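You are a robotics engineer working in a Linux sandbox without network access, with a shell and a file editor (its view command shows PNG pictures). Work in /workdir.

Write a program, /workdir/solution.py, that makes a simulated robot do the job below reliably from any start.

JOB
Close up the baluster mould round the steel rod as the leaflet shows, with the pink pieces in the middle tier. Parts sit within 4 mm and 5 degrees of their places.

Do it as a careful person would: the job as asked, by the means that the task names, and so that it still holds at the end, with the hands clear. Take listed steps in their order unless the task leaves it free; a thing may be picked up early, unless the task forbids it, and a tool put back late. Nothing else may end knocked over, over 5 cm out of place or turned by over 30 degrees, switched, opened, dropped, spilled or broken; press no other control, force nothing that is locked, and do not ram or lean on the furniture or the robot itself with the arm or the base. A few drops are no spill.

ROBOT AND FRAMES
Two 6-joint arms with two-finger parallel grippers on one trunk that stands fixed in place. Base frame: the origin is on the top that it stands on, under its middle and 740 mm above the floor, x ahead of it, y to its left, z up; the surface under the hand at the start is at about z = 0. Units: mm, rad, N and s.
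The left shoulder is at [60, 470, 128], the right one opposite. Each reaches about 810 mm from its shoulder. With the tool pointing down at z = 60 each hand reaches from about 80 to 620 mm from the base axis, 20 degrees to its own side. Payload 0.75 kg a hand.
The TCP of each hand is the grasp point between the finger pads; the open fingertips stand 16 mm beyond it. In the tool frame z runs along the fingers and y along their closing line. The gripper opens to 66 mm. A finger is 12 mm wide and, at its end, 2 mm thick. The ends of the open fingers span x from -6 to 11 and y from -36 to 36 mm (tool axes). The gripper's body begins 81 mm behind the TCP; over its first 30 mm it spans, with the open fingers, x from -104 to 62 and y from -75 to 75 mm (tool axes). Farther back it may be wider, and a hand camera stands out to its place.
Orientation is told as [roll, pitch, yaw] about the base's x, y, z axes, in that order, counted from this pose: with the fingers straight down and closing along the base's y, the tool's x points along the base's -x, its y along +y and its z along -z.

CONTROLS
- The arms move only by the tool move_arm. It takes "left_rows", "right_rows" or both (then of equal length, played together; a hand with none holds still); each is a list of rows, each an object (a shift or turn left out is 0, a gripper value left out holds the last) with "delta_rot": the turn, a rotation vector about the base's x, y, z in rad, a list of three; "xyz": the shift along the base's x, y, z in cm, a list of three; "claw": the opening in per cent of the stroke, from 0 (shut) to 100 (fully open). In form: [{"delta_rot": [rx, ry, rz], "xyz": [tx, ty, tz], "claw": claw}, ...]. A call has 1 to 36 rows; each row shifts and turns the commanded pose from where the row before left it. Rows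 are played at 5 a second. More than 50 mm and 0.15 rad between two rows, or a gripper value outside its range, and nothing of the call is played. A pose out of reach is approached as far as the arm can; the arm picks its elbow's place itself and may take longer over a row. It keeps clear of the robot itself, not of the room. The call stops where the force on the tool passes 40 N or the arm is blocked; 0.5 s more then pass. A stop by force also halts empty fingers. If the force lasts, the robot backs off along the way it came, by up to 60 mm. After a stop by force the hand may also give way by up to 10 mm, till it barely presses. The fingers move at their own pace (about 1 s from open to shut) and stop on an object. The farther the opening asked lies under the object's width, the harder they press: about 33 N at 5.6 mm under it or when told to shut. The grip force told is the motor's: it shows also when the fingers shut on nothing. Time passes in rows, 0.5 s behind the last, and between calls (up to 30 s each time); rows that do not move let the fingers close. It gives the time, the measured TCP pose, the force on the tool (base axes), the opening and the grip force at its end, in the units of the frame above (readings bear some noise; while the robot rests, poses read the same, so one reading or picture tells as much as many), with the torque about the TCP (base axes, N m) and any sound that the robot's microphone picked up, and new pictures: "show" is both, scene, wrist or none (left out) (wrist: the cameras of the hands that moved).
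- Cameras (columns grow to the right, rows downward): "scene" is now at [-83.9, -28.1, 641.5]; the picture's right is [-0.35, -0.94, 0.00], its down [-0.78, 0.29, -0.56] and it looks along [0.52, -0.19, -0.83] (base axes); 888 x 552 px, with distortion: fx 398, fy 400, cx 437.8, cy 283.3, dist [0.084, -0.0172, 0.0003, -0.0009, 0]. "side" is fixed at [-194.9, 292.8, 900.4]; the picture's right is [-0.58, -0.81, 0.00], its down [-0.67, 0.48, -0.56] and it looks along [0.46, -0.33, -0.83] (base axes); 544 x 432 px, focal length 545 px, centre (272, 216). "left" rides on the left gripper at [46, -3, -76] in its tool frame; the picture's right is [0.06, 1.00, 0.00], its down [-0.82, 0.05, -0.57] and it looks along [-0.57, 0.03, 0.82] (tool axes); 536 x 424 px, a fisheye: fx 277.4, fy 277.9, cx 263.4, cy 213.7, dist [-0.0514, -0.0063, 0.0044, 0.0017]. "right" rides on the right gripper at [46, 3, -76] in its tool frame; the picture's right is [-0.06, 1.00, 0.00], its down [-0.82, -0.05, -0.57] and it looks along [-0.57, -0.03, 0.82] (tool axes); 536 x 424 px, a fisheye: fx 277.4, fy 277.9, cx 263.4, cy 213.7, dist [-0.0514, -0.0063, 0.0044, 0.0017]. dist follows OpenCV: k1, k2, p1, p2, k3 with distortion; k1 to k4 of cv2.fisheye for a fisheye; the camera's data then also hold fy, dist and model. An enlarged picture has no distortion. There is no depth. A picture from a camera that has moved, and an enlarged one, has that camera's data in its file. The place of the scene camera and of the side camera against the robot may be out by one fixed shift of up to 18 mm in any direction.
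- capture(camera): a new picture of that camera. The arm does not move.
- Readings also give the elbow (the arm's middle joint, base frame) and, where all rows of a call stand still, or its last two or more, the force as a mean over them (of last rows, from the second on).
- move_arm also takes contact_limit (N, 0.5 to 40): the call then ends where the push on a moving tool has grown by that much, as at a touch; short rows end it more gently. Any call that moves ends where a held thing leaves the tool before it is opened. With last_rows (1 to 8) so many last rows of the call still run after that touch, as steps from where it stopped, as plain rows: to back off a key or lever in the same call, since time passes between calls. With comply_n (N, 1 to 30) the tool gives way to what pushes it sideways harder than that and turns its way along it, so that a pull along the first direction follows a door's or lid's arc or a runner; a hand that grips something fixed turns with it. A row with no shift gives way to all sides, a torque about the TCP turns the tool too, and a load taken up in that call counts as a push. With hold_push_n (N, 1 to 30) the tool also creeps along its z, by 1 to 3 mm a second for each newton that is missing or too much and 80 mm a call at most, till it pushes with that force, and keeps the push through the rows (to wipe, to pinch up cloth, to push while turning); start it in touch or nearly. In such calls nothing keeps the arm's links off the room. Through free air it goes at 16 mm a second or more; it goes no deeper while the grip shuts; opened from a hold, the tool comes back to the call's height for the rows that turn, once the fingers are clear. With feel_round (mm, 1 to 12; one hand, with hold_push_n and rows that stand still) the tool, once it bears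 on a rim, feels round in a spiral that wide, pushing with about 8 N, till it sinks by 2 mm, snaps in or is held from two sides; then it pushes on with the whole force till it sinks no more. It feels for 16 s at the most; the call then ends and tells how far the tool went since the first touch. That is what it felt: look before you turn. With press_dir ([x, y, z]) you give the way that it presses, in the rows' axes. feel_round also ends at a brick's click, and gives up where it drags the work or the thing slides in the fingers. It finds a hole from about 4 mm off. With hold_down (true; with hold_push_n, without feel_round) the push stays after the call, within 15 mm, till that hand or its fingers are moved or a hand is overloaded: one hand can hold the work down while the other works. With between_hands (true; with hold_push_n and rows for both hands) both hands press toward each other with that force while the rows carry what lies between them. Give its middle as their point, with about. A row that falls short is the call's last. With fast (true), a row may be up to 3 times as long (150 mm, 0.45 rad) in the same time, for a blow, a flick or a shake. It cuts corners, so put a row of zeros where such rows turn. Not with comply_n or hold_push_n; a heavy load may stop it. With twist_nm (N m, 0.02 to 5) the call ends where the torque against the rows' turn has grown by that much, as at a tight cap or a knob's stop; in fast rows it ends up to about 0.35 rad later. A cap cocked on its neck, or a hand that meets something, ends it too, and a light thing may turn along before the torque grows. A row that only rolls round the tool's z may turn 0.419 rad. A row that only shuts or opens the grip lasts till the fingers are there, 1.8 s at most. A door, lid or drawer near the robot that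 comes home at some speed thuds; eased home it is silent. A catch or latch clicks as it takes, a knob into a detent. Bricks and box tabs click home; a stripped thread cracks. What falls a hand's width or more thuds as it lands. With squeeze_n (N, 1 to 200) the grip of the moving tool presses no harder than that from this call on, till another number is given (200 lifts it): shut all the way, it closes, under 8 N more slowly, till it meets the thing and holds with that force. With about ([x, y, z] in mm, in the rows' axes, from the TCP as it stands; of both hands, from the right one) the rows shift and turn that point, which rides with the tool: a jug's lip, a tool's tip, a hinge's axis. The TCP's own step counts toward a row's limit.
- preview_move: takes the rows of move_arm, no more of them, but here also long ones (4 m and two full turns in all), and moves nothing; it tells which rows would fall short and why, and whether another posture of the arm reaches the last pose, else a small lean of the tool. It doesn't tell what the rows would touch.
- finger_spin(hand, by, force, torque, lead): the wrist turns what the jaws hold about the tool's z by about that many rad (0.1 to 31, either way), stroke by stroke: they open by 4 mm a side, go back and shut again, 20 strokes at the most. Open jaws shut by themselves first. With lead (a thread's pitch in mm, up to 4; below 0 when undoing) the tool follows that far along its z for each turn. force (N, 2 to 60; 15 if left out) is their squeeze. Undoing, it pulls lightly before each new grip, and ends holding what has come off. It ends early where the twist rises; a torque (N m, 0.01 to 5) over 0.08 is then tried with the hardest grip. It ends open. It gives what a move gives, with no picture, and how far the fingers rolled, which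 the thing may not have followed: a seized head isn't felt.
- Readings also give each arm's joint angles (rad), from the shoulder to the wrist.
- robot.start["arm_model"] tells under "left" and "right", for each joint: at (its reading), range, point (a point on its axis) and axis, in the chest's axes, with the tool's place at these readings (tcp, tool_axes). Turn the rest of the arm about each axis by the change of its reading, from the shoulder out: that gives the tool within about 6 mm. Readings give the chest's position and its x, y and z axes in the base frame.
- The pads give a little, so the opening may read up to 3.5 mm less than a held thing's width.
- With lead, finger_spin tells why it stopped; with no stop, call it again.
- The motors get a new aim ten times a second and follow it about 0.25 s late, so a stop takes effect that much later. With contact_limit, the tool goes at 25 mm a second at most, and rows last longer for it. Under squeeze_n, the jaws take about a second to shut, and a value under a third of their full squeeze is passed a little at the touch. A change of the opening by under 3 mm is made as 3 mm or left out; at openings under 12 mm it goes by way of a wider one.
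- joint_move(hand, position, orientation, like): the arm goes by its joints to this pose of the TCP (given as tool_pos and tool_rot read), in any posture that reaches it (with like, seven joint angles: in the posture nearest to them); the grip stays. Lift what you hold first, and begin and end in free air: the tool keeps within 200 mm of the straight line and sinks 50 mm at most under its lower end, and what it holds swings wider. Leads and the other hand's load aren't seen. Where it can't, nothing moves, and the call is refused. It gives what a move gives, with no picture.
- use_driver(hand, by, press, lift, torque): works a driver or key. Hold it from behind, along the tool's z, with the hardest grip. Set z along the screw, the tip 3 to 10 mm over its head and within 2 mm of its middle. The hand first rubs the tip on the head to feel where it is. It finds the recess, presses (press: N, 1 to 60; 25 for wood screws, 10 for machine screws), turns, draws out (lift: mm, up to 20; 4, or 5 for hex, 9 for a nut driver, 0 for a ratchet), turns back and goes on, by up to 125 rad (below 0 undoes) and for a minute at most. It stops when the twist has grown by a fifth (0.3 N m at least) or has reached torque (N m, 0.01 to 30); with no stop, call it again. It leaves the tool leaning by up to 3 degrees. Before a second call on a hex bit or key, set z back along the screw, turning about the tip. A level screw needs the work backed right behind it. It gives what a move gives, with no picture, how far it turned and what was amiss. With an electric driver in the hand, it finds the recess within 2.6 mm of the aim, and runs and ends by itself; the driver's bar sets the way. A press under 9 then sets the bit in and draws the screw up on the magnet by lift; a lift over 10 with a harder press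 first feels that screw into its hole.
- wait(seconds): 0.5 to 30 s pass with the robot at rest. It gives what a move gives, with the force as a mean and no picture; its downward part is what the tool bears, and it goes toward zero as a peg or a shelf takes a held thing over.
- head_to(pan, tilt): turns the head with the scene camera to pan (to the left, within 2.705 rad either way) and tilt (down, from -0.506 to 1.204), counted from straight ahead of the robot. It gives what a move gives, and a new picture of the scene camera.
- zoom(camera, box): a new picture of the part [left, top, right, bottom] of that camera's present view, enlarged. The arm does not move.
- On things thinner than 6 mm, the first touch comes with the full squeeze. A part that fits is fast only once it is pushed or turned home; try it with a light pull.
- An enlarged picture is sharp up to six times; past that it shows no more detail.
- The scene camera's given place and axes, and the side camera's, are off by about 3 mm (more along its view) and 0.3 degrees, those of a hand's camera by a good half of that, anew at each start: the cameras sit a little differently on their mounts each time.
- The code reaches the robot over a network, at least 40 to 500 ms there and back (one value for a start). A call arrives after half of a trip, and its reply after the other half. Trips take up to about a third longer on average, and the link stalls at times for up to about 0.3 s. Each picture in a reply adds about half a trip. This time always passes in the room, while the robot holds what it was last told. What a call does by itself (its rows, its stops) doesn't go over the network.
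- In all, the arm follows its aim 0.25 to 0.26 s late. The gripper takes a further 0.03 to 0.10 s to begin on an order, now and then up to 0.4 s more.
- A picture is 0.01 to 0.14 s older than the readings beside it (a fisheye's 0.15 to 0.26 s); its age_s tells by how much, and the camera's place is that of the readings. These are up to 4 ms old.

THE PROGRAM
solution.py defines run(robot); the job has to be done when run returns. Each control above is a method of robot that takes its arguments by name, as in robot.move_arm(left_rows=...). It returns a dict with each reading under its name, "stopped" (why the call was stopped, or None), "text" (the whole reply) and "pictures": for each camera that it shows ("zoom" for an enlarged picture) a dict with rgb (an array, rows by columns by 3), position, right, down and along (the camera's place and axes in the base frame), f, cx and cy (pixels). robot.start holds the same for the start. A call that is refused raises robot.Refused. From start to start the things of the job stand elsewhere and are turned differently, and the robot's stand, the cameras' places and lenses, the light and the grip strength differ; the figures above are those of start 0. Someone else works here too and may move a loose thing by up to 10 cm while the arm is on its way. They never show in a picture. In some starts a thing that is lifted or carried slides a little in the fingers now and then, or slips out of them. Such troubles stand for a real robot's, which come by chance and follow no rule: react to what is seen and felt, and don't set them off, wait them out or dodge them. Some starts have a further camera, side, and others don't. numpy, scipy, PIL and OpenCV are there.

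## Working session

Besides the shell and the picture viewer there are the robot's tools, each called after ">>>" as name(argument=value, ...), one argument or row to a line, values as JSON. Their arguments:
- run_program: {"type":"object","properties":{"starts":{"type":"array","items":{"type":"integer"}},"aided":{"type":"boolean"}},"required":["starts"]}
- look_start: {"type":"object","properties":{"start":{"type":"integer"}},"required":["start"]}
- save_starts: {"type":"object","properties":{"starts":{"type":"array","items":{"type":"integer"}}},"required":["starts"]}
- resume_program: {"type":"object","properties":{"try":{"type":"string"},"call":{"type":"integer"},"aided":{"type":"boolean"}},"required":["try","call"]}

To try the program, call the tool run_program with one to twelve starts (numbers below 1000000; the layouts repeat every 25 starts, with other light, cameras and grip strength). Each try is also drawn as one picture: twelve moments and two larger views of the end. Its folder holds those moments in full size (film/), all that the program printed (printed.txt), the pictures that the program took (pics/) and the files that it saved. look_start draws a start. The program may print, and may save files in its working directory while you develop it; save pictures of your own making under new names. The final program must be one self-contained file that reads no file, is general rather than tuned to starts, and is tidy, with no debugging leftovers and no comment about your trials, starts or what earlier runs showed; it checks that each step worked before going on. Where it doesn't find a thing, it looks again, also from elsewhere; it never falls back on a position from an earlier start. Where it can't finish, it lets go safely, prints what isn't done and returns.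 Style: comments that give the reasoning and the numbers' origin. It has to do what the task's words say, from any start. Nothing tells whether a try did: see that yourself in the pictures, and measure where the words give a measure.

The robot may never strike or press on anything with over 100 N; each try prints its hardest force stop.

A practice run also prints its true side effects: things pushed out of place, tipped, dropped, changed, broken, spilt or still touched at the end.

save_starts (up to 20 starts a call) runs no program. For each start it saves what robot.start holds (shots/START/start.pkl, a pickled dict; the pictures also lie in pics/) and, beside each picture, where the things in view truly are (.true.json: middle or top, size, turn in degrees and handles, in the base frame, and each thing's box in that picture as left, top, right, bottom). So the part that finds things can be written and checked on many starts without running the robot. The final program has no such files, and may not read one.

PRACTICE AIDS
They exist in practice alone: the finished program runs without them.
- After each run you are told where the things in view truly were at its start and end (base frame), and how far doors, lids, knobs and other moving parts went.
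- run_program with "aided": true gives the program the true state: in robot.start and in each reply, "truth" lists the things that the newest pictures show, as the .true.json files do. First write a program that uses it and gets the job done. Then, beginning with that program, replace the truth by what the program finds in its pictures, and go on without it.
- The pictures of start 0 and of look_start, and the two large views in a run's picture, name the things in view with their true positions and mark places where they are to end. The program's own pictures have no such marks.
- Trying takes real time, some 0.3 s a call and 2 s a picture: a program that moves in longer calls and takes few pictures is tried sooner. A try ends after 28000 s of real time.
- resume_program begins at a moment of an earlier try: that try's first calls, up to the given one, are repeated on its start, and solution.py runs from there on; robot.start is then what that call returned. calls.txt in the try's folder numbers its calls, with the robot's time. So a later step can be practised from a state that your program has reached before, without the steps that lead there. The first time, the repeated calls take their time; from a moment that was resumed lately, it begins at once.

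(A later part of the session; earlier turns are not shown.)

```bash
cd /workdir && cat dev/c_vision.py
```

```text
# ----------------------------------------------------------------------------- pictures
# Hue (degrees), saturation and value of each paint, in a picture scaled so that the table is grey at 1.
PAINTS = {
    "white": ((-60, 300), (0, 0.13), (1.35, 9)),
    "paper": ((-60, 300), (0, 0.13), (1.5, 9)),
    "pink": ((-14, 11), (0.17, 0.6), (0.7, 9)),
    "orange": ((8, 29), (0.63, 1), (0.4, 9)),
    "brown": ((13, 31), (0.33, 0.63), (0.4, 1.5)),
    "yellow": ((32, 58), (0.3, 1), (0.6, 9)),
    "green": ((100, 160), (0.14, 1), (0.3, 9)),
    "blue": ((198, 238), (0.18, 1), (0.3, 9)),
    "steel": ((-60, 300), (0, 0.3), (0.55, 9)),
}


def table_grey(rgb):
    """The table fills most of a wide picture, so the middle of the dull pixels gives the camera's cast."""
    hsv = cv2.cvtColor(np.ascontiguousarray(rgb[..., :3]), cv2.COLOR_RGB2HSV)
    return np.median(rgb[(hsv[..., 1] < 70) & (hsv[..., 2] > 58) & (hsv[..., 2] < 150)][:, :3], 0)


class View:
    """One picture and its camera. `frame` moves the camera's told place into the frame worked in."""

    def __init__(self, picture, frame=np.eye(4), grey=(96, 88, 84)):
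        axes = np.stack([picture[k] for k in ("right", "down", "along")], 1)
        self.T = frame @ pose(picture["position"], Rotation.from_matrix(axes).as_matrix())
        self.focal = np.array([picture["f"], picture.get("fy", picture["f"])])
        self.centre = np.array([picture["cx"], picture["cy"]]) - 0.5  # pixel centres count from 0
        self.dist = np.asarray(picture.get("dist", np.zeros(5)), float)
        self.fisheye = picture.get("model") == "fisheye"
        self.rgb = np.ascontiguousarray(picture["rgb"][..., :3])
        self.size = np.array(self.rgb.shape[1::-1])
        self.smooth = cv2.GaussianBlur(self.rgb.astype(np.float32), (0, 0), 0.8)
        self.hsv = cv2.cvtColor(self.smooth / np.float32(grey), cv2.COLOR_RGB2HSV)
        self.hsv[..., 0] = (self.hsv[..., 0] + 60) % 360 - 60
        self.gaps = {}

    @property
    def eye(self):
        return self.T[:3, 3]

    def moved(self, move):
        view = copy.copy(self)
        view.T = move @ self.T
        return view

    def paint(self, colour):
        low, high = np.array(PAINTS[colour], float).T
        return cv2.inRange(self.hsv, low, high) > 0

    def edge_gaps(self, colour):
        """For each of 8 directions, every pixel's distance from the nearest such edge that borders this paint."""
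        if colour not in self.gaps:
            dx, dy = (cv2.Sobel(self.smooth, cv2.CV_32F, *d) for d in ((1, 0), (0, 1)))
            channel = (dx * dx + dy * dy).argmax(-1)[..., None]
            dx, dy = (np.take_along_axis(d, channel, -1)[..., 0] for d in (dx, dy))
            edges = cv2.Canny(dx.astype(np.int16), dy.astype(np.int16), 12, 24, L2gradient=True) > 0
            painted = cv2.morphologyEx(self.paint(colour).astype(np.uint8), cv2.MORPH_OPEN, np.ones((2, 2)))
            edges &= cv2.dilate(painted, np.ones((9, 9))) > 0
            angle = np.arctan2(dy, dx)
            kinds = [edges & (abs(wrap(angle - k * np.pi / 8, np.pi)) < 0.35) for k in range(8)]
            self.gaps[colour] = np.stack([cv2.distanceTransform((~e).astype(np.uint8), cv2.DIST_L2, 3) for e in kinds])
        return self.gaps[colour]

    def project(self, points):
        q = (points - self.eye) @ self.T[:3, :3]
        k = self.dist
        if self.fisheye:
            r = np.maximum(radius_of(q), 1e-9)
            t = np.arctan2(r, q[..., 2])
            s = np.minimum(t * t, 2.0)
            xy = q[..., :2] * (t * (1 + s * (k[0] + s * (k[1] + s * (k[2] + s * k[3])))) / r)[..., None]
        else:
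            xy = q[..., :2] / np.maximum(q[..., 2:], 1.0)
            x, y = xy[..., 0], xy[..., 1]
            s = np.minimum(x * x + y * y, 3.0)
            skew = np.stack([2 * k[2] * x * y + k[3] * (s + 2 * x * x), 2 * k[3] * x * y + k[2] * (s + 2 * y * y)], -1)
            xy = xy * (1 + s * (k[0] + s * (k[1] + s * k[4])))[..., None] + skew
        return xy * self.focal + self.centre

    def shows(self, pixels, margin=4):
        inside = np.all((pixels > margin) & (pixels < self.size - 1 - margin), -1)
        if self.fisheye:  # the lens draws a circle as wide as the picture
            inside &= np.linalg.norm(pixels - self.centre, axis=-1) < self.size[0] / 2 - margin
        return inside

    def rays(self, pixels):
        K = np.array([[self.focal[0], 0, self.centre[0]], [0, self.focal[1], self.centre[1]], [0, 0, 1]])
        undo = cv2.fisheye.undistortPoints if self.fisheye else cv2.undistortPoints
        xy = undo(np.asarray(pixels, float).reshape(-1, 1, 2), K, self.dist)[:, 0]
        return np.c_[xy, np.ones(len(xy))] @ self.T[:3, :3].T

    def on_level(self, pixels, z):
        rays = self.rays(pixels)
        return self.eye + rays * (z - self.eye[2]) / np.minimum(rays[:, 2:], -1e-3)

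    def scale(self, point):
        """Pixels a millimetre at this point."""
        return self.focal[0] / norm(point - self.eye)


def sample(image, pixels):
    grid = pixels.reshape(len(pixels), -1, 2).astype(np.float32)
    values = cv2.remap(image, grid[..., 0], grid[..., 1], cv2.INTER_LINEAR, borderMode=cv2.BORDER_REPLICATE)
    return values.reshape(pixels.shape[:-1] + image.shape[2:])


RAY_STEPS = np.r_[0.6, 1.2, 2, 3, np.arange(4.5, 30, 1.5), np.arange(30, 130, 3.0), np.arange(130, 250, 6.0),
                  np.arange(250, 560, 20.0)]


def unhidden(points, eye, bodies):
    """Which points no body, given as (shape, pose), hides from the eye."""
    length = np.linalg.norm(eye - points, axis=1, keepdims=True)
    rays = (eye - points) / length
    free = np.ones(len(points), bool)
    for shape, T in bodies:
        # Only the steps inside a ball round the body are tested.
        toward = apply(T, shape.middle) - points
        nearest = np.sum(toward * rays, 1, keepdims=True)
        chord = (shape.reach + 1) ** 2 - np.sum(toward ** 2, 1, keepdims=True) + nearest ** 2
        ray, step = np.nonzero(((RAY_STEPS - nearest) ** 2 < chord) & (RAY_STEPS < 0.85 * length) & free[:, None])
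        free[ray[shape.solid(apply(inv(T), points[ray] + rays[ray] * RAY_STEPS[step, None]))]] = False
    return free


class Edges:
    """The edges of a part that one view can see, with how they move in the picture when the part does."""

    def __init__(self, view, shape, T, others, about):
        points, tangents = shape.edges(apply(inv(T), view.eye))
        world = apply(T, points)
        keep = view.shows(view.project(world))
        keep[keep] = unhidden(world[keep], view.eye, [(shape, T)] + list(others))
        world, tangents = world[keep], tangents[keep] @ T[:3, :3].T
        along = view.project(world + 0.5 * tangents) - view.project(world - 0.5 * tangents)
        length = np.linalg.norm(along, axis=1)
        clear = length > 0.25 * view.scale(about)  # an edge seen end on tells nothing
        self.view, self.local, world = view, points[keep][clear], world[clear]
        self.pixels = view.project(world)
        self.along = along[clear] / length[clear, None]
        self.normal = self.along @ np.array([[0.0, 1.0], [-1.0, 0.0]])
        shift = np.stack([view.project(world + 0.5 * e) - view.project(world - 0.5 * e) for e in np.eye(3)], -1)
        self.motion = np.concatenate([shift, np.cross((world - about)[:, None], shift)], -1)
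        self.across = np.einsum("nk,nkj->nj", self.normal, self.motion)

    def peaks(self, span):
        """Colour steps within `span` pixels across each edge point: their offsets, and weights from 0 to 1."""
        offsets = np.arange(-span - 2, span + 3, dtype=float)
        grid = (self.pixels[:, None, None] + offsets[:, None, None] * self.normal[:, None, None]
                + np.array([-3, -1.5, 0, 1.5, 3])[:, None] * self.along[:, None, None])
        profile = sample(self.view.smooth, grid).mean(2)
        slope = np.linalg.norm(profile[:, 2:] - profile[:, :-2], axis=-1)
        before, here, after = slope[:, :-2], slope[:, 1:-1], slope[:, 2:]
        top = (here > before) & (here >= after)
        fine = 0.5 * (before - after) / np.minimum(before - 2 * here + after, -1e-6)
        # Grain and the table's streaks give steps of up to about 6 grey levels.
        return offsets[2:-2] + np.where(top, fine, 0), np.where(top, here ** 4 / (here ** 4 + 8.0 ** 4), 0)


class Fit:
    """A part's pose, the share of its visible edges that the picture bears out, and their number."""

    def __init__(self, T, support=0.0, count=0):
        self.T, self.support, self.count = T, support, count

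    def good(self, least=0.62):
        """A right fit has 0.7 to 0.9 of its edges borne out; the rest are too faint to see."""
        return self.support >= least and self.count >= 20


def spread(shift, turn_degrees):
    """How far a guess may be off along and about x, y, z (one sigma)."""
    return np.maximum(np.r_[np.broadcast_to(shift, 3), np.radians(np.broadcast_to(turn_degrees, 3))], 1e-5)


def refine(sights, about, sigma, drift=0.0, widths=(3.0, 2.0, 1.4, 1.0)):
    """Pull edges onto the nearest colour steps, by up to two rigid moves round the point `about`.

    A sight is (view, shape, pose, what may hide it, signs). The signs say how each move shifts that shape against
    that camera: +1 for the move of the part itself, -1 for the move of the hand that carries the camera.
    `sigma` holds the moves softly to zero, or to -`drift`. Returns the moves and a Fit for each sight.
    """
    moves = [np.eye(4)] * (len(sigma) // 6)
    fits = [Fit(sight[2]) for sight in sights]
    for width in widths:
        seen = []
        for fit, (view, shape, T, others, signs) in zip(fits, sights):
            for move, sign in zip(moves, signs):
                T = {1: move, 0: np.eye(4), -1: inv(move)}[sign] @ T
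            edges = Edges(view, shape, T, others, about)
            fit.support, fit.count = 0.0, len(edges.pixels)
            if fit.count:
                seen.append((fit, np.kron(signs, edges.across), *edges.peaks(int(3 * width) + 1)))
        step = np.zeros(len(sigma))
        for _ in range(8):
            stiffness, pull = np.diag(sigma ** -2.0), -(drift + step) / sigma ** 2
            for fit, J, offsets, strength in seen:
                miss = offsets - (J @ step)[:, None]
                likely = strength * np.exp(-0.5 * (miss / width) ** 2)
                best = np.arange(len(J)), likely.argmax(1)
                weighted = J.T * likely[best] / 1.5 ** 2  # points on one edge share their error: 1.5 pixels each
                stiffness, pull = stiffness + weighted @ J, pull + weighted @ miss[best]
                fit.support = float(likely[best].mean())
            step += np.linalg.solve(stiffness, pull)
        moves = [nudged(move, part, about) for move, part in zip(moves, step.reshape(-1, 6))]
        drift = drift + step
    return moves, fits


def polish(view, shape, T, sigma, others=(), drift=0.0, widths=(3.0, 2.0, 1.4, 1.0)):
    """`refine` for one part in one picture."""
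    (move,), (fit,) = refine([(view, shape, T, others, (1,))], apply(T, shape.middle), sigma, drift, widths)
    fit.T = move @ T
    return fit


def search(view, shape, guess, sigma, others=(), pivot=None):
    """Fits of the part round a rough guess, best first: an annealed swarm of poses on the edge maps, then `refine`.

    The guess's turn is uncertain about `pivot`, which for a hand's camera is the hand and not the part.
    """
    about = apply(guess, shape.middle)
    edges = Edges(view, shape, guess, others, about)
    if len(edges.pixels) < 12:
        return [Fit(guess)]
    rng = np.random.default_rng(len(edges.pixels))
    some = rng.permutation(len(edges.pixels))[:160]
    pixels, motion = edges.pixels[some], edges.motion[some].reshape(-1, 6)
    kind = np.round(np.arctan2(edges.normal[some, 1], edges.normal[some, 0]) * 8 / np.pi).astype(int) % 8
    gaps = view.edge_gaps(shape.colour)
    root = np.diag(sigma)
    if pivot is not None:
        root[:3, 3:] = np.cross(root[3:, 3:].T, about - pivot).T
    # Stir the swarm by equal amounts in the picture, whichever way the pose changes.
    stiffness = root.T @ motion.T @ motion @ root / len(pixels)

    def merit(swarm, width):
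        at = pixels + (swarm @ root.T @ motion.T).reshape(len(swarm), -1, 2)
        u, v = np.moveaxis(np.clip(np.round(at), 0, view.size - 1).astype(int), -1, 0)
        return (1 / (1 + (gaps[kind, v, u] / width) ** 2)).mean(1) - 0.004 * (swarm ** 2).sum(1)

    swarm = rng.normal(size=(4000, 6)) * 1.2
    swarm[0] = 0
    first = np.clip(0.3 * np.sqrt(np.trace(stiffness)), 3, 14)
    widths = np.geomspace(first, 1.8, 9)
    score = merit(swarm, first)
    tribes = []
    while len(tribes) < 6 and score.max() > -9:
        tribes.append(swarm[score.argmax()])
        apart = swarm - tribes[-1]
        score[np.einsum("ni,ij,nj->n", apart, stiffness, apart) < (1.5 * first) ** 2] = -10
    found = []
    for leader in tribes:
        kin = leader[None]
        for width in widths:
            stir = np.linalg.cholesky(np.linalg.inv(stiffness / (0.55 * width) ** 2 + 4 * np.eye(6)))
            kin = np.r_[kin, kin[rng.integers(len(kin), size=300)] + rng.normal(size=(300, 6)) @ stir.T]
            score = merit(kin, width)
            kin = kin[np.argsort(-score)[:10]]
        found.append((score.max(), kin[0]))
    found.sort(key=lambda f: -f[0])
    loose = np.sqrt((root ** 2).sum(1))
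    fits = [polish(view, shape, nudged(guess, root @ step, about), loose, others, root @ step, (4, 3, 2, 1.4, 1))
            for _, step in found[:3]]
    return sorted(fits, key=lambda fit: -fit.support)


def silhouette(pixels, size):
    """The patch that these closely set pixels cover."""
    patch = np.zeros(size[::-1], np.uint8)
    patch[tuple(pixels[np.all((pixels >= 0) & (pixels < size), 1)].T[::-1])] = 1
    return cv2.morphologyEx(patch, cv2.MORPH_CLOSE, np.ones((5, 5)))


def sightings(view, shape, stances, within, known=()):
    """Rough poses of a part in a wide picture, best first: its silhouette is slid over its paint.

    `stances` are the poses tried, all round the origin; `within` tells which places on the table count.
    What the `known` bodies cover is left out.
    """
    rim = 300
    mask = view.paint(shape.colour)
    if shape.colour == "white":  # in an arm's shadow white is no brighter than the lit table, so compare it nearby
        value = view.hsv[..., 2]
        mask = (view.hsv[..., 1] < 0.13) & (value > 1.35 / 80 * cv2.medianBlur(np.uint8(value * 80), 81).clip(55))
    if shape.colour == "paper":  # fill in the drawings
        mask = cv2.morphologyEx(mask.astype(np.uint8), cv2.MORPH_CLOSE, np.ones((1, 45)))
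    mask = np.pad(mask.astype(np.float32), rim, constant_values=0.4)  # what can't be seen speaks neither way
    for other, T in known:
        pixels = np.round(view.project(apply(T, other.filling))).astype(int) + rim
        mask[silhouette(pixels, view.size + 2 * rim) > 0] = 0.25
    level = apply(stances[0], shape.middle)[2]
    cell = int(np.clip(0.7 * shape.reach, 24, 60))
    found = []
    for u in range(0, view.size[0], cell):
        for v in range(0, view.size[1], cell):
            centre = view.on_level([u + cell / 2, v + cell / 2], level)[0]
            if (mask[rim + v:rim + v + cell, rim + u:rim + u + cell] > 0.5).mean() < 0.08 or not within(centre, 100):
                continue
            for stance in stances:
                middle = apply(stance, shape.middle)
                T = shifted(stance, (centre - middle) * [1, 1, 0])
                pixels = np.round(view.project(apply(T, shape.filling))).astype(int)
                low, high = pixels.min(0) - 6, pixels.max(0) + 7
                slide = int(0.75 * cell)
                window = mask[max(rim + low[1] - slide, 0):rim + high[1] + slide,
                              max(rim + low[0] - slide, 0):rim + high[0] + slide]
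                if window.shape != tuple(high - low + 2 * slide)[::-1]:
                    continue
                inside = silhouette(pixels - low, high - low)
                around = cv2.dilate(inside, np.ones((9, 9))) - inside
                weights = inside / inside.sum() - 0.8 * around / around.sum()  # a neighbour may fill a bit of the rim
                score = cv2.matchTemplate(window, weights.astype(np.float32), cv2.TM_CCORR)
                _, best, _, at = cv2.minMaxLoc(score)
                middle = apply(T, shape.middle)
                there = view.on_level(view.project(middle) + at - slide, middle[2])[0]
                if best > 0.3 and within(there, 0):
                    found.append((best, shifted(T, there - middle)))
    return sorted(found, key=lambda f: -f[0])


class Head:
    """The scene camera. `frame` takes out the error of its told place, once the base has been seen."""

    def __init__(self, robot):
        self.robot, self.frame = robot, np.eye(4)
        self.picture = self.first = robot.start["pictures"]["scene"]
        self.home = self.angles = tuple(robot.start["head pan, tilt"])
        self.grey = table_grey(self.picture["rgb"])

    @property
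    def last(self):
        return View(self.picture, self.frame, self.grey)

    def wide(self, angles):
        """A new picture with the head at this pan and tilt."""
        if angles == self.angles:
            reply = self.robot.capture(camera="scene")
        else:
            reply = self.robot.head_to(pan=float(angles[0]), tilt=float(angles[1]))
        self.picture, self.angles = reply["pictures"]["scene"], angles
        return self.last

    def settle(self, frame):
        """Take the present view, with this correction, as the usual one."""
        self.frame, self.first, self.home = frame, self.picture, self.angles

    def face(self, part):
        """Have a part in view, if possible with the head as it was when `frame` was measured."""
        view, angles = View(self.first, self.frame), self.home
        if view.shows(view.project(apply(part.T, part.shape.points))).mean() < 0.8:
            toward = part.middle - view.eye
            angles = (np.arctan2(toward[1], toward[0]), min(np.arctan2(-toward[2], radius_of(toward)), 1.2))
        if angles != self.angles:
            self.wide(angles)

    def close(self, *bodies):
        """An enlarged picture round some parts: six times, which is still sharp, or as much as holds them."""
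        view = self.last
        pixels = view.project(np.concatenate([apply(T, shape.points) for shape, T in bodies]))
        low, high = pixels.min(0) - 14, pixels.max(0) + 14
        size = np.round(view.size * np.clip(((high - low) / view.size).max(), 1 / 6, 1))
        corner = np.round(np.clip((low + high - size) / 2, 0, view.size - size))
        reply = self.robot.zoom(camera="scene", box=[int(v) for v in np.r_[corner, corner + size]])
        return View(reply["pictures"]["zoom"], self.frame, self.grey)
```

```bash
cd /workdir && cat dev/d_kin.py dev/e_arm.py
```

```text
# ----------------------------------------------------------------------------- arms
FINGERS_DOWN = np.diag([-1.0, 1.0, -1.0])


class Chain:
    """An arm's kinematics: waist, shoulder, elbow and a wrist whose three axes meet. Sizes from robot.start.

    All angles are zero with the arm straight up; the wrist is kept bent the way it is at the start.
    """

    def __init__(self, start, side):
        model = start["arm_model"][side]
        chest = pose(start["chest position"], np.array(start["chest axes"]).T)
        live = np.linalg.norm(model["axis"], axis=1) > 0.5  # the third of the seven joints is a dummy
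        _, self.shoulder, elbow, _, wrist, _ = apply(chest, np.array(model["point"])[live])
        tool = chest @ pose(model["tcp"], Rotation.from_matrix(np.array(model["tool_axes"]).T).as_matrix())
        self.upper, self.fore, self.hand = norm(elbow - self.shoulder), norm(wrist - elbow), norm(tool[:3, 3] - wrist)
        zero = (self.inverse(tool) - np.array(model["at"])[live]) * [0, 1, 1, 0, 1, 0]
        self.limits = np.array(model["range"])[live] + zero[:, None]

    def links(self, q):
        """The elbow's and the wrist's places."""
        out = np.array([np.cos(q[0]), np.sin(q[0]), 0])
        elbow = self.shoulder + self.upper * (out * np.sin(q[1]) + UP * np.cos(q[1]))
        return elbow, elbow + self.fore * (out * np.sin(q[1] + q[2]) + UP * np.cos(q[1] + q[2]))

    def forward(self, q):
        R = (Rotation.from_euler("ZY", (q[0], q[1] + q[2])) * Rotation.from_euler("ZYZ", q[3:])).as_matrix()
        return pose(self.links(q)[1] + self.hand * R[:, 2], R)

    def inverse(self, T, near=np.zeros(6)):
        """Joint angles for a pose, within half a turn of `near`. Too far a pose gives the stretched arm."""
        to_wrist = T[:3, 3] - self.hand * T[:3, 2] - self.shoulder
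        cosine = (to_wrist @ to_wrist - self.upper ** 2 - self.fore ** 2) / (2 * self.upper * self.fore)
        bend = np.arccos(np.clip(cosine, -1, 1))
        lean = (np.arctan2(radius_of(to_wrist), to_wrist[2])
                - np.arctan2(self.fore * np.sin(bend), self.upper + self.fore * np.cos(bend)))
        heading = np.arctan2(to_wrist[1], to_wrist[0])
        W = Rotation.from_euler("ZY", (heading, lean + bend)).as_matrix().T @ T[:3, :3]
        wrist = np.arctan2(W[1, 2], W[0, 2]), np.arccos(np.clip(W[2, 2], -1, 1)), np.arctan2(W[2, 1], -W[2, 0])
        return near + wrap(np.r_[heading, lean, bend, wrist] - near)

    def swaying(self, q, point):
        """Joint steps that shift a point of the tool frame by 1 mm along x and y, with little turn or lift.

        Shoulder and elbow are left out: their friction swallows small steps.
        """
        nimble = np.eye(6)[[0, 3, 4, 5]]
        here, *there = (self.forward(q + 1e-4 * step) @ pose(point) for step in [0, *nimble])
        motion = np.array([between(here, T) for T in there]).T / 1e-4 * np.array([1, 1, 0.15, 20, 20, 60])[:, None]
        return np.linalg.pinv(motion)[:, :2].T @ nimble

    def slack(self, q):
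        """How far (rad) a posture is from a joint's stop, a straight elbow or wrist, or the wrist over the waist.

        Near the last three, small steps of the tool take large steps of the joints.
        """
        over_waist = radius_of(self.links(q)[1] - self.shoulder) / 200 - 0.4
        stops = min((q - self.limits[:, 0]).min(), (self.limits[:, 1] - q).min())
        return min(stops, q[2] - 0.25, q[4] - 0.15, over_waist)


class Unfinished(Exception):
    """A step that can't be done."""


class Setback(Exception):
    """Something went wrong that a fresh look and another try may mend."""


class Dropped(Setback):
    """The part has left the fingers."""


class Friction:
    """How far each joint trails its command: `middle` plus or minus `half`, by the way it last slid.

    Both drift with posture and load, so a small Kalman filter per joint follows them.
    """

    HALF = np.array([2, 15, 6, 1, 2, 1]) * 1e-3  # rad, from slow steps to and fro
    NOISE = np.array([1.5, 2, 2.2, 3, 2.5, 3.5]) * 1e-3

    def __init__(self):
        self.state = np.c_[np.zeros(6), self.HALF]
        self.doubt = np.array([np.diag([0.008, 0.35 * h]) ** 2 for h in self.HALF])

    def lead(self, way):
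        return self.state[:, 0] + way * self.state[:, 1]

    def unsettle(self, middle, half=0.0):
        self.doubt[:, 0, 0] += np.square(middle)
        self.doubt[:, 1, 1] += np.square(half * self.HALF)

    def learn(self, way, lag, travel):
        self.unsettle(0.0008 + 0.02 * np.minimum(travel, 0.3), 0.04 + 0.5 * np.minimum(travel, 0.3))
        for j in np.flatnonzero(way):
            h = np.array([1.0, way[j]])
            gain = self.doubt[j] @ h / (h @ self.doubt[j] @ h + self.NOISE[j] ** 2)
            self.state[j] += gain * (lag[j] - h @ self.state[j])
            self.doubt[j] -= np.outer(gain, h @ self.doubt[j])
        self.state[:, 1] = np.clip(self.state[:, 1], 0.2 * self.HALF, 2.2 * self.HALF)


class Arm:
    """One arm. `read` is the tool's pose by the motors, `true` the same corrected by the last pictures."""

    def __init__(self, robot, side):
        self.robot, self.side = robot, side
        self.chain = Chain(robot.start, side)
        self.friction = Friction()
        self.q = np.zeros(6)
        self.held = None  # the pose of the part in the fingers, in the tool frame
        self.error = np.zeros(6)
        self.note(robot.start)
        self.command = self.read
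        self.grey = table_grey(robot.start["pictures"][side]["rgb"])

    def note(self, reply):
        turn = Rotation.from_euler("xyz", reply[self.side + "_tool_rot"]).as_matrix()
        self.read = pose(reply[self.side + "_tool_pos"], turn @ FINGERS_DOWN)
        self.q = self.chain.inverse(self.read, self.q)
        self.opening = reply[self.side + "_opening"]
        self.squeeze = reply[self.side + "_finger_force"]
        self.reply = reply

    @property
    def true(self):
        return self.corrected(self.read)

    def corrected(self, read):
        return nudged(read, self.error, read[:3, 3])

    def to_read(self, true):
        return nudged(true, -self.error, true[:3, 3])

    def is_at(self, true):
        self.error = between(self.read, true)

    def play(self, commands, gap=None, **options):
        """Send the commanded joint angles as rows; a step too long for one row is split."""
        rows, poses = [], []
        last = self.command
        for q in commands:
            goal = self.chain.forward(q)
            step = between(last, goal)
            count = int(max(norm(step[:3]) / 48, norm(step[3:]) / 0.145)) + 1
            for k in range(count):
                rows.append({"xyz": (step[:3] / count / 10).tolist(), "delta_rot": (step[3:] / count).tolist()})
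                poses.append(blend(last, goal, (k + 1) / count))
            last = goal
        if gap is not None:
            rows[0]["claw"] = float(np.clip(gap / 0.66, 0, 100))
        for first in range(0, len(rows), 36):
            reply = self.robot.move_arm(**{self.side + "_rows": rows[first:first + 36]}, **options)
            self.note(reply)
            self.command = poses[first:first + 36][-1]
            if reply["stopped"]:
                print(f"{self.side} arm stopped: {reply['stopped']}")
                self.command = self.read
                self.friction.unsettle(0.02)
            if self.held is not None and self.opening < 2:
                raise Dropped("the part left the fingers")
            if reply["stopped"]:
                return False
        return True

    def follow(self, path, gap=None, learn=True, rest=True, **options):
        """Go through the joint angles of `path`, leading each joint by its friction."""
        began, last, way, commands = self.q, self.q, np.zeros(6), []
        for q in path:
            moving = abs(q - last) > 0.0005
            way = np.where(moving, np.sign(q - last), way)
            last = np.where(moving, q, last)
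            commands.append(q + self.friction.lead(way))
        peak = commands[-1]
        commands += [peak]
        if rest:  # a joint left at the edge of its friction band creeps on; in the middle it stays put
            commands += [peak, path[-1] + self.friction.lead(0.3 * way)]
        done = self.play(commands, gap, **options)
        if done and learn:
            self.friction.learn(way, peak - self.q, abs(self.q - began))
        return done

    def joints(self, true, near=np.zeros(6)):
        return self.chain.inverse(self.to_read(true), near)

    def line(self, true, pace):
        """Joint angles along the straight way to a pose, `pace` mm a row."""
        start, path = self.true, [self.q]
        step = between(start, true)
        count = int(max(norm(step[:3]), 250 * norm(step[3:])) / pace) + 1
        for k in range(count):
            path.append(self.joints(blend(start, true, (k + 1) / count), path[-1]))
        return path[1:]

    def sweep(self, postures, gap=None):
        """Go by the joints through `postures`: 28 mm or 0.13 rad a row, with a pause that keeps each corner."""
        path = [self.q]
        for q in postures:
            step = between(self.chain.forward(path[-1]), self.chain.forward(q))
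            count = int(max(norm(step[:3]) / 28, abs(q - path[-1]).max() / 0.13, abs(q - path[-1])[0] / 0.07)) + 1
            path += list(np.linspace(path[-1], q, count + 1)[1:]) + [q]
        return self.follow(path[1:], gap)

    def miss(self, true, point=(0, 0, 16)):
        """How far a point of the tool frame (mm) and the tool's turn (degrees) are from a pose."""
        return norm(apply(true, point) - apply(self.true, point)), np.degrees(norm(between(self.true, true)[3:]))

    def move(self, true, within=2.0, pace=20, point=(0, 0, 16), gap=None, tries=3):
        """Go straight to a pose, and correct till the readings have `point` that near its goal."""
        for _ in range(tries):
            if not self.follow(self.line(true, pace), gap):
                return False
            gap = None
            shift, turn = self.miss(true, point)
            if shift < within and turn < 0.3 + 0.3 * within:
                return True
        return False

    def wriggle(self, true, sway, point):
        """Go to a pose while `point` circles twice, up to `sway` mm wide. A circle takes 1.6 s, which the arm follows."""
        share = np.arange(1, 19) / 18
        angle = 4.5 * np.pi * share
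        circle = sway * np.minimum(1, 5 * np.minimum(share, 1 - share)) * np.array([np.cos(angle), np.sin(angle)])
        path = self.q + np.minimum(1, 1.8 * share)[:, None] * (self.joints(true, self.q) - self.q)
        return self.follow(path + circle.T @ self.chain.swaying(self.q, point), learn=False)

    def relax(self):
        """Take the spring out of the joints, so that the hand doesn't jump when it lets go."""
        self.play([self.q + self.friction.lead(0)] * 2)

    def grip(self, gap, **options):
        reply = self.robot.move_arm(**{self.side + "_rows": [{"claw": float(np.clip(gap / 0.66, 0, 100))}, {}]}, **options)
        self.note(reply)

    def bodies(self, hand, opening):
        """The hand at this pose and its forearm, as things that hide others."""
        elbow, wrist = self.chain.links(self.joints(hand))
        turn = Rotation.align_vectors([elbow - wrist], [UP])[0].as_matrix()
        return [(Hand(opening), hand), (Forearm, pose(wrist, turn))]

    def view(self, picture):
        return View(picture, self.true @ inv(self.read), self.grey)

    def look(self):
        reply = self.robot.move_arm(**{self.side + "_rows": [{}]}, show="wrist")
        self.note(reply)
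        return self.view(reply["pictures"][self.side])
```

```bash
cd /workdir && cat dev/f_plan.py
```

```text
# ----------------------------------------------------------------------------- planning
class Part:
    def __init__(self, name, shape, T):
        self.name, self.shape, self.T = name, shape, T

    @property
    def middle(self):
        return apply(self.T, self.shape.middle)


def bodies(parts):
    return [(part.shape, part.T) for part in parts]


class Room:
    """What an arm must keep off: the table, the robot's own stands and a box round each part."""

    # The camera's pole with its foot, and each arm's foot plate and turret, measured on pictures.
    STANDS = [((-50, -50, 0), (50, 50, 70)), ((-60, -25, 0), (25, 25, 700))] + [
        ((60 - r, y - r, 0), (60 + r, y + r, top)) for y in (-470, 470) for r, top in ((100, 20), (65, 170))]

    def __init__(self, parts):
        boxes = [(np.eye(4), low, high) for low, high in self.STANDS]
        boxes += [(part.T, low, high) for part in parts for low, high in part.shape.boxes]
        self.frames = np.array([inv(T @ pose(np.add(low, high) / 2)) for T, low, high in boxes])
        self.halves = np.array([np.subtract(high, low) / 2 for _, low, high in boxes])

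    def gaps(self, points):
        """Each point's distance from the nearest box; below zero inside one."""
        local = points @ self.frames[:, :3, :3].transpose(0, 2, 1) + self.frames[:, None, :3, 3]
        beyond = abs(local) - self.halves[:, None]
        return (np.linalg.norm(beyond.clip(0), axis=-1) + beyond.max(-1).clip(None, 0)).min(0)

    def clearance(self, arm, q, points):
        """The least room round the forearm (40 mm thick each way) and these points of the tool frame."""
        placed = apply(arm.corrected(arm.chain.forward(q)), points)
        forearm = np.linspace(*arm.chain.links(q), 12)
        return min(self.gaps(placed).min(), placed[:, 2].min(), self.gaps(forearm).min() - 40)


BODY = Hand(0).body_points()


def hand_points(opening):
    return np.r_[Hand(opening).finger_points(), BODY]


def route(arm, goal, room, points, margin=28.0):
    """Postures that lead to `goal` as low as keeps `margin` of room: the readings may be 20 mm out on the way."""
    def least(a, b):
        count = int(abs(b - a).max() / 0.04) + 2
        return min(room.clearance(arm, q, points) for q in np.linspace(a, b, count))

    def raised(q, level, tuck):
        T = arm.chain.forward(q)
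        inward = -np.array([np.cos(q[0]), np.sin(q[0]), 0])
        return arm.chain.inverse(shifted(T, UP * max(level - T[2, 3], 0) + inward * tuck), q)

    ends = (arm.q, goal)
    own = [min(margin, room.clearance(arm, q, points) - 2) for q in ends]
    lowest = min(arm.chain.forward(q)[2, 3] for q in ends)
    options = [(level, tuck) for level in np.arange(lowest, 400, 25) for tuck in (0, 50, 110, 180)]
    best = (-np.inf, None)
    for level, tuck in sorted(options, key=lambda option: option[0] + 0.6 * option[1]):
        vias = [raised(q, level, tuck) for q in ends]
        if any(arm.chain.slack(via) < min(0, arm.chain.slack(q) - 0.01) for q, via in zip(ends, vias)):
            continue
        spare = least(*vias) - margin
        if spare > best[0]:
            spare = min([spare] + [least(q, via) - need for q, via, need in zip(ends, vias, own)])
        if spare >= 0:
            return vias + [goal]
        if spare > best[0] + 1:
            best = (spare, vias + [goal])
    if best[0] < -0.6 * margin:
        raise Setback(f"the {arm.side} arm finds no clear way")
    return best[1]


def leaning(tips, lean, camera_up, roll=0.0):
    """A grasp that closes along y with the fingertips at `tips`, the hand leaning toward +x by `lean` degrees."""
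    R = rot([-np.radians(roll), 0, 0]) @ rot([0, np.radians(lean), 0]) @ FINGERS_DOWN
    if (lean >= 0) != camera_up:
        R = R @ rot(UP * np.pi)
    return pose(np.array(tips) - 16 * R[:, 2], R)


def turns(count):
    return [flat(0, 0, 0, 2 * np.pi * k / count) for k in range(count)]


class Handling:
    """How a kind of part is taken and put.

    grasps: (tool pose in the part's frame, cost). gap: the opening on the way in. width: what the opening reads
    in a good grip. alike: turns that leave the part looking the same. lift: how far it goes straight up when
    picked. sway: how wide it circles while it seeks its seat.
    """

    def __init__(self, grasps, gap, width, alike, lift, sway):
        self.grasps, self.gap, self.width, self.alike = grasps, gap, width, alike
        self.lift, self.sway = lift, sway


def half_handling(wall, roll):
    """A half is taken by the wall behind its cavity, since all its other faces are covered or 100 mm apart.

    The hand leans along the half, which takes the inner finger away from the rod. The tips go 12 mm down, 4 mm
    past the spigot.
    """
    grasps = [(leaning((-side * lean / 12, wall, 38), side * lean, up, roll), abs(lean - 33) / 20 + 0.8 * (not up))
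              for side in (1, -1) for lean in (12, 20, 27, 33, 38, 43) for up in (True, False)]
    return Handling(grasps, 36, (16.5, 25), turns(1), 45, 2.0)


def lug_handling():
    """A frame or the plate is taken across a lug; the tips stay 4 mm above the table."""
    grasps = [(leaning((69, 0, 4), lean, up), abs(lean - 25) / 30 + 0.2 * (not up))
              for lean in (0, 8, 16, 24, 32, 40) for up in (True, False)]
    return Handling(grasps, 42, (17, 23), turns(2), 40, 2.0)


HANDLING = {
    WHITE: half_handling(33, 7),
    PINK: half_handling(34.5, 0),
    FRAME: lug_handling(),
    PLATE: lug_handling(),
    SPOUT: Handling([(leaning((-lean / 8, 0, 20), lean, up), abs(lean - 25) / 30 + 0.5 * (not up))
                     for lean in (10, 20, 30, 40) for up in (True, False)],
                    66, (45, 53), turns(12), 40, 2.0),
    ROD: Handling([(leaning((-3, 0, height), lean, False), abs(lean - 40) / 20 + (height - 70) / 30)
                   for lean in (30, 35, 40, 45, 50) for height in (70, 80, 90)],
                  34, (3.5, 9), turns(12), 62, 1.5),
}
STANDOFF = 75  # mm back along the fingers, where the hand first looks at a part


# Which arm takes which part how. `start` is the part's pose as the grasp counts it, and `turn` takes the
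# seat's frame to that count. `entry` is where the part arrives, as a shift in the seat's frame.
Plan = namedtuple("Plan", "cost arm part grasp start turn entry")


def strain(arm, poses):
    """The cost of holding the hand at these poses, which follow one another, and the first posture."""
    postures = [arm.joints(poses[0])]
    for T in poses[1:]:
        postures.append(arm.joints(T, postures[-1]))
    slack = min(map(arm.chain.slack, postures))
    return (np.inf if slack < 0.06 else 6 * max(0.3 - slack, 0)), postures


def crowding(room, arm, q, opening, target=None):
    """The cost of having little room round the fingers and the hand's body."""
    hand = arm.corrected(arm.chain.forward(q))
    fingers = room.gaps(apply(hand, Hand(opening).finger_points())).min()
    body = room.clearance(arm, q, BODY)
    if target is not None:
        body = min(body, Room([target]).gaps(apply(hand, BODY)).min())
    if fingers < 0.5 or body < 6:
        return np.inf
    return max(5 - fingers, 0) / 2.5 + max(10 - fingers, 0) / 20 + max(20 - body, 0) / 8


def blindness(eye, arm, shape, T, hand):
    """The share of a part that the hand and its forearm hide from the scene camera."""
    points = apply(T, shape.filling[::len(shape.filling) // 61])
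    return 1 - unhidden(points, eye, arm.bodies(hand, 25)).mean()


def entries(shape, seat):
    """Where a part may arrive, 30 mm or more clear of the stack, as shifts in its seat's frame."""
    if shape in (WHITE, PINK):  # from behind, since its cavity is open toward the rod
        return [(x, 48, 38) for x in (0, -45, 45)]
    return [(0, 0, 58)] if shape is ROD else [(0, 0, max(232 - seat[2, 3], 44))]  # the rod ends at 200


def ways_to_put(arm, shape, grasp, seat, room, eye):
    """For one grasp: (cost, the turn of the seat, the entry, the posture there)."""
    way = HANDLING[shape]
    for turn in way.alike:
        hand = seat @ turn @ grasp
        for entry in entries(shape, seat):
            cost, postures = strain(arm, [hand @ pose((0, 0, -50)), hand, seat @ pose(entry) @ turn @ grasp])
            if cost < np.inf:
                cost += crowding(room, arm, postures[1], np.mean(way.width) + 4) + 0.5 * abs(postures[1][3])
            if cost < np.inf:
                yield cost + 3 * blindness(eye, arm, shape, seat, hand) + abs(entry[0]) / 300, turn, entry, postures[-1]


def ways_to_take(arm, part, grasp, room, eye):
    """For one grasp: (cost, the part's pose turned as the grasp counts it, the posture there)."""
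    way = HANDLING[part.shape]
    for turn in way.alike:
        hand = part.T @ turn @ grasp
        cost, postures = strain(arm, [hand @ pose((0, 0, -STANDOFF)), hand, shifted(hand, UP * way.lift)])
        if cost < np.inf:
            cost += crowding(room, arm, postures[1], way.gap, part) + 0.3 * abs(postures[1][3])
        if cost < np.inf:
            cost += max(25 - room.clearance(arm, postures[0], hand_points(way.gap)), 0) / 5
            yield cost + blindness(eye, arm, part.shape, part.T, hand), part.T @ turn, postures[1]


def plans(arms, parts, seat, things, eye):
    """Every way to bring one of these like parts to the seat, cheapest first."""
    shape = parts[0].shape
    whole, rooms = Room(things), [Room([thing for thing in things if thing is not part]) for part in parts]
    found = []
    for arm in arms:
        for grasp, grasp_cost in HANDLING[shape].grasps:
            puts = list(ways_to_put(arm, shape, grasp, seat, whole, eye))
            for part, room in zip(parts, rooms) if puts else ():
                for take_cost, start, q in ways_to_take(arm, part, grasp, room, eye):
                    costs = [put[0] + 0.25 * abs(put[3] - q).max() for put in puts]
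                    _, turn, entry, _ = puts[np.argmin(costs)]
                    found.append(Plan(grasp_cost + take_cost + min(costs), arm, part, grasp, start, turn, entry))
    return sorted(found, key=first)
```

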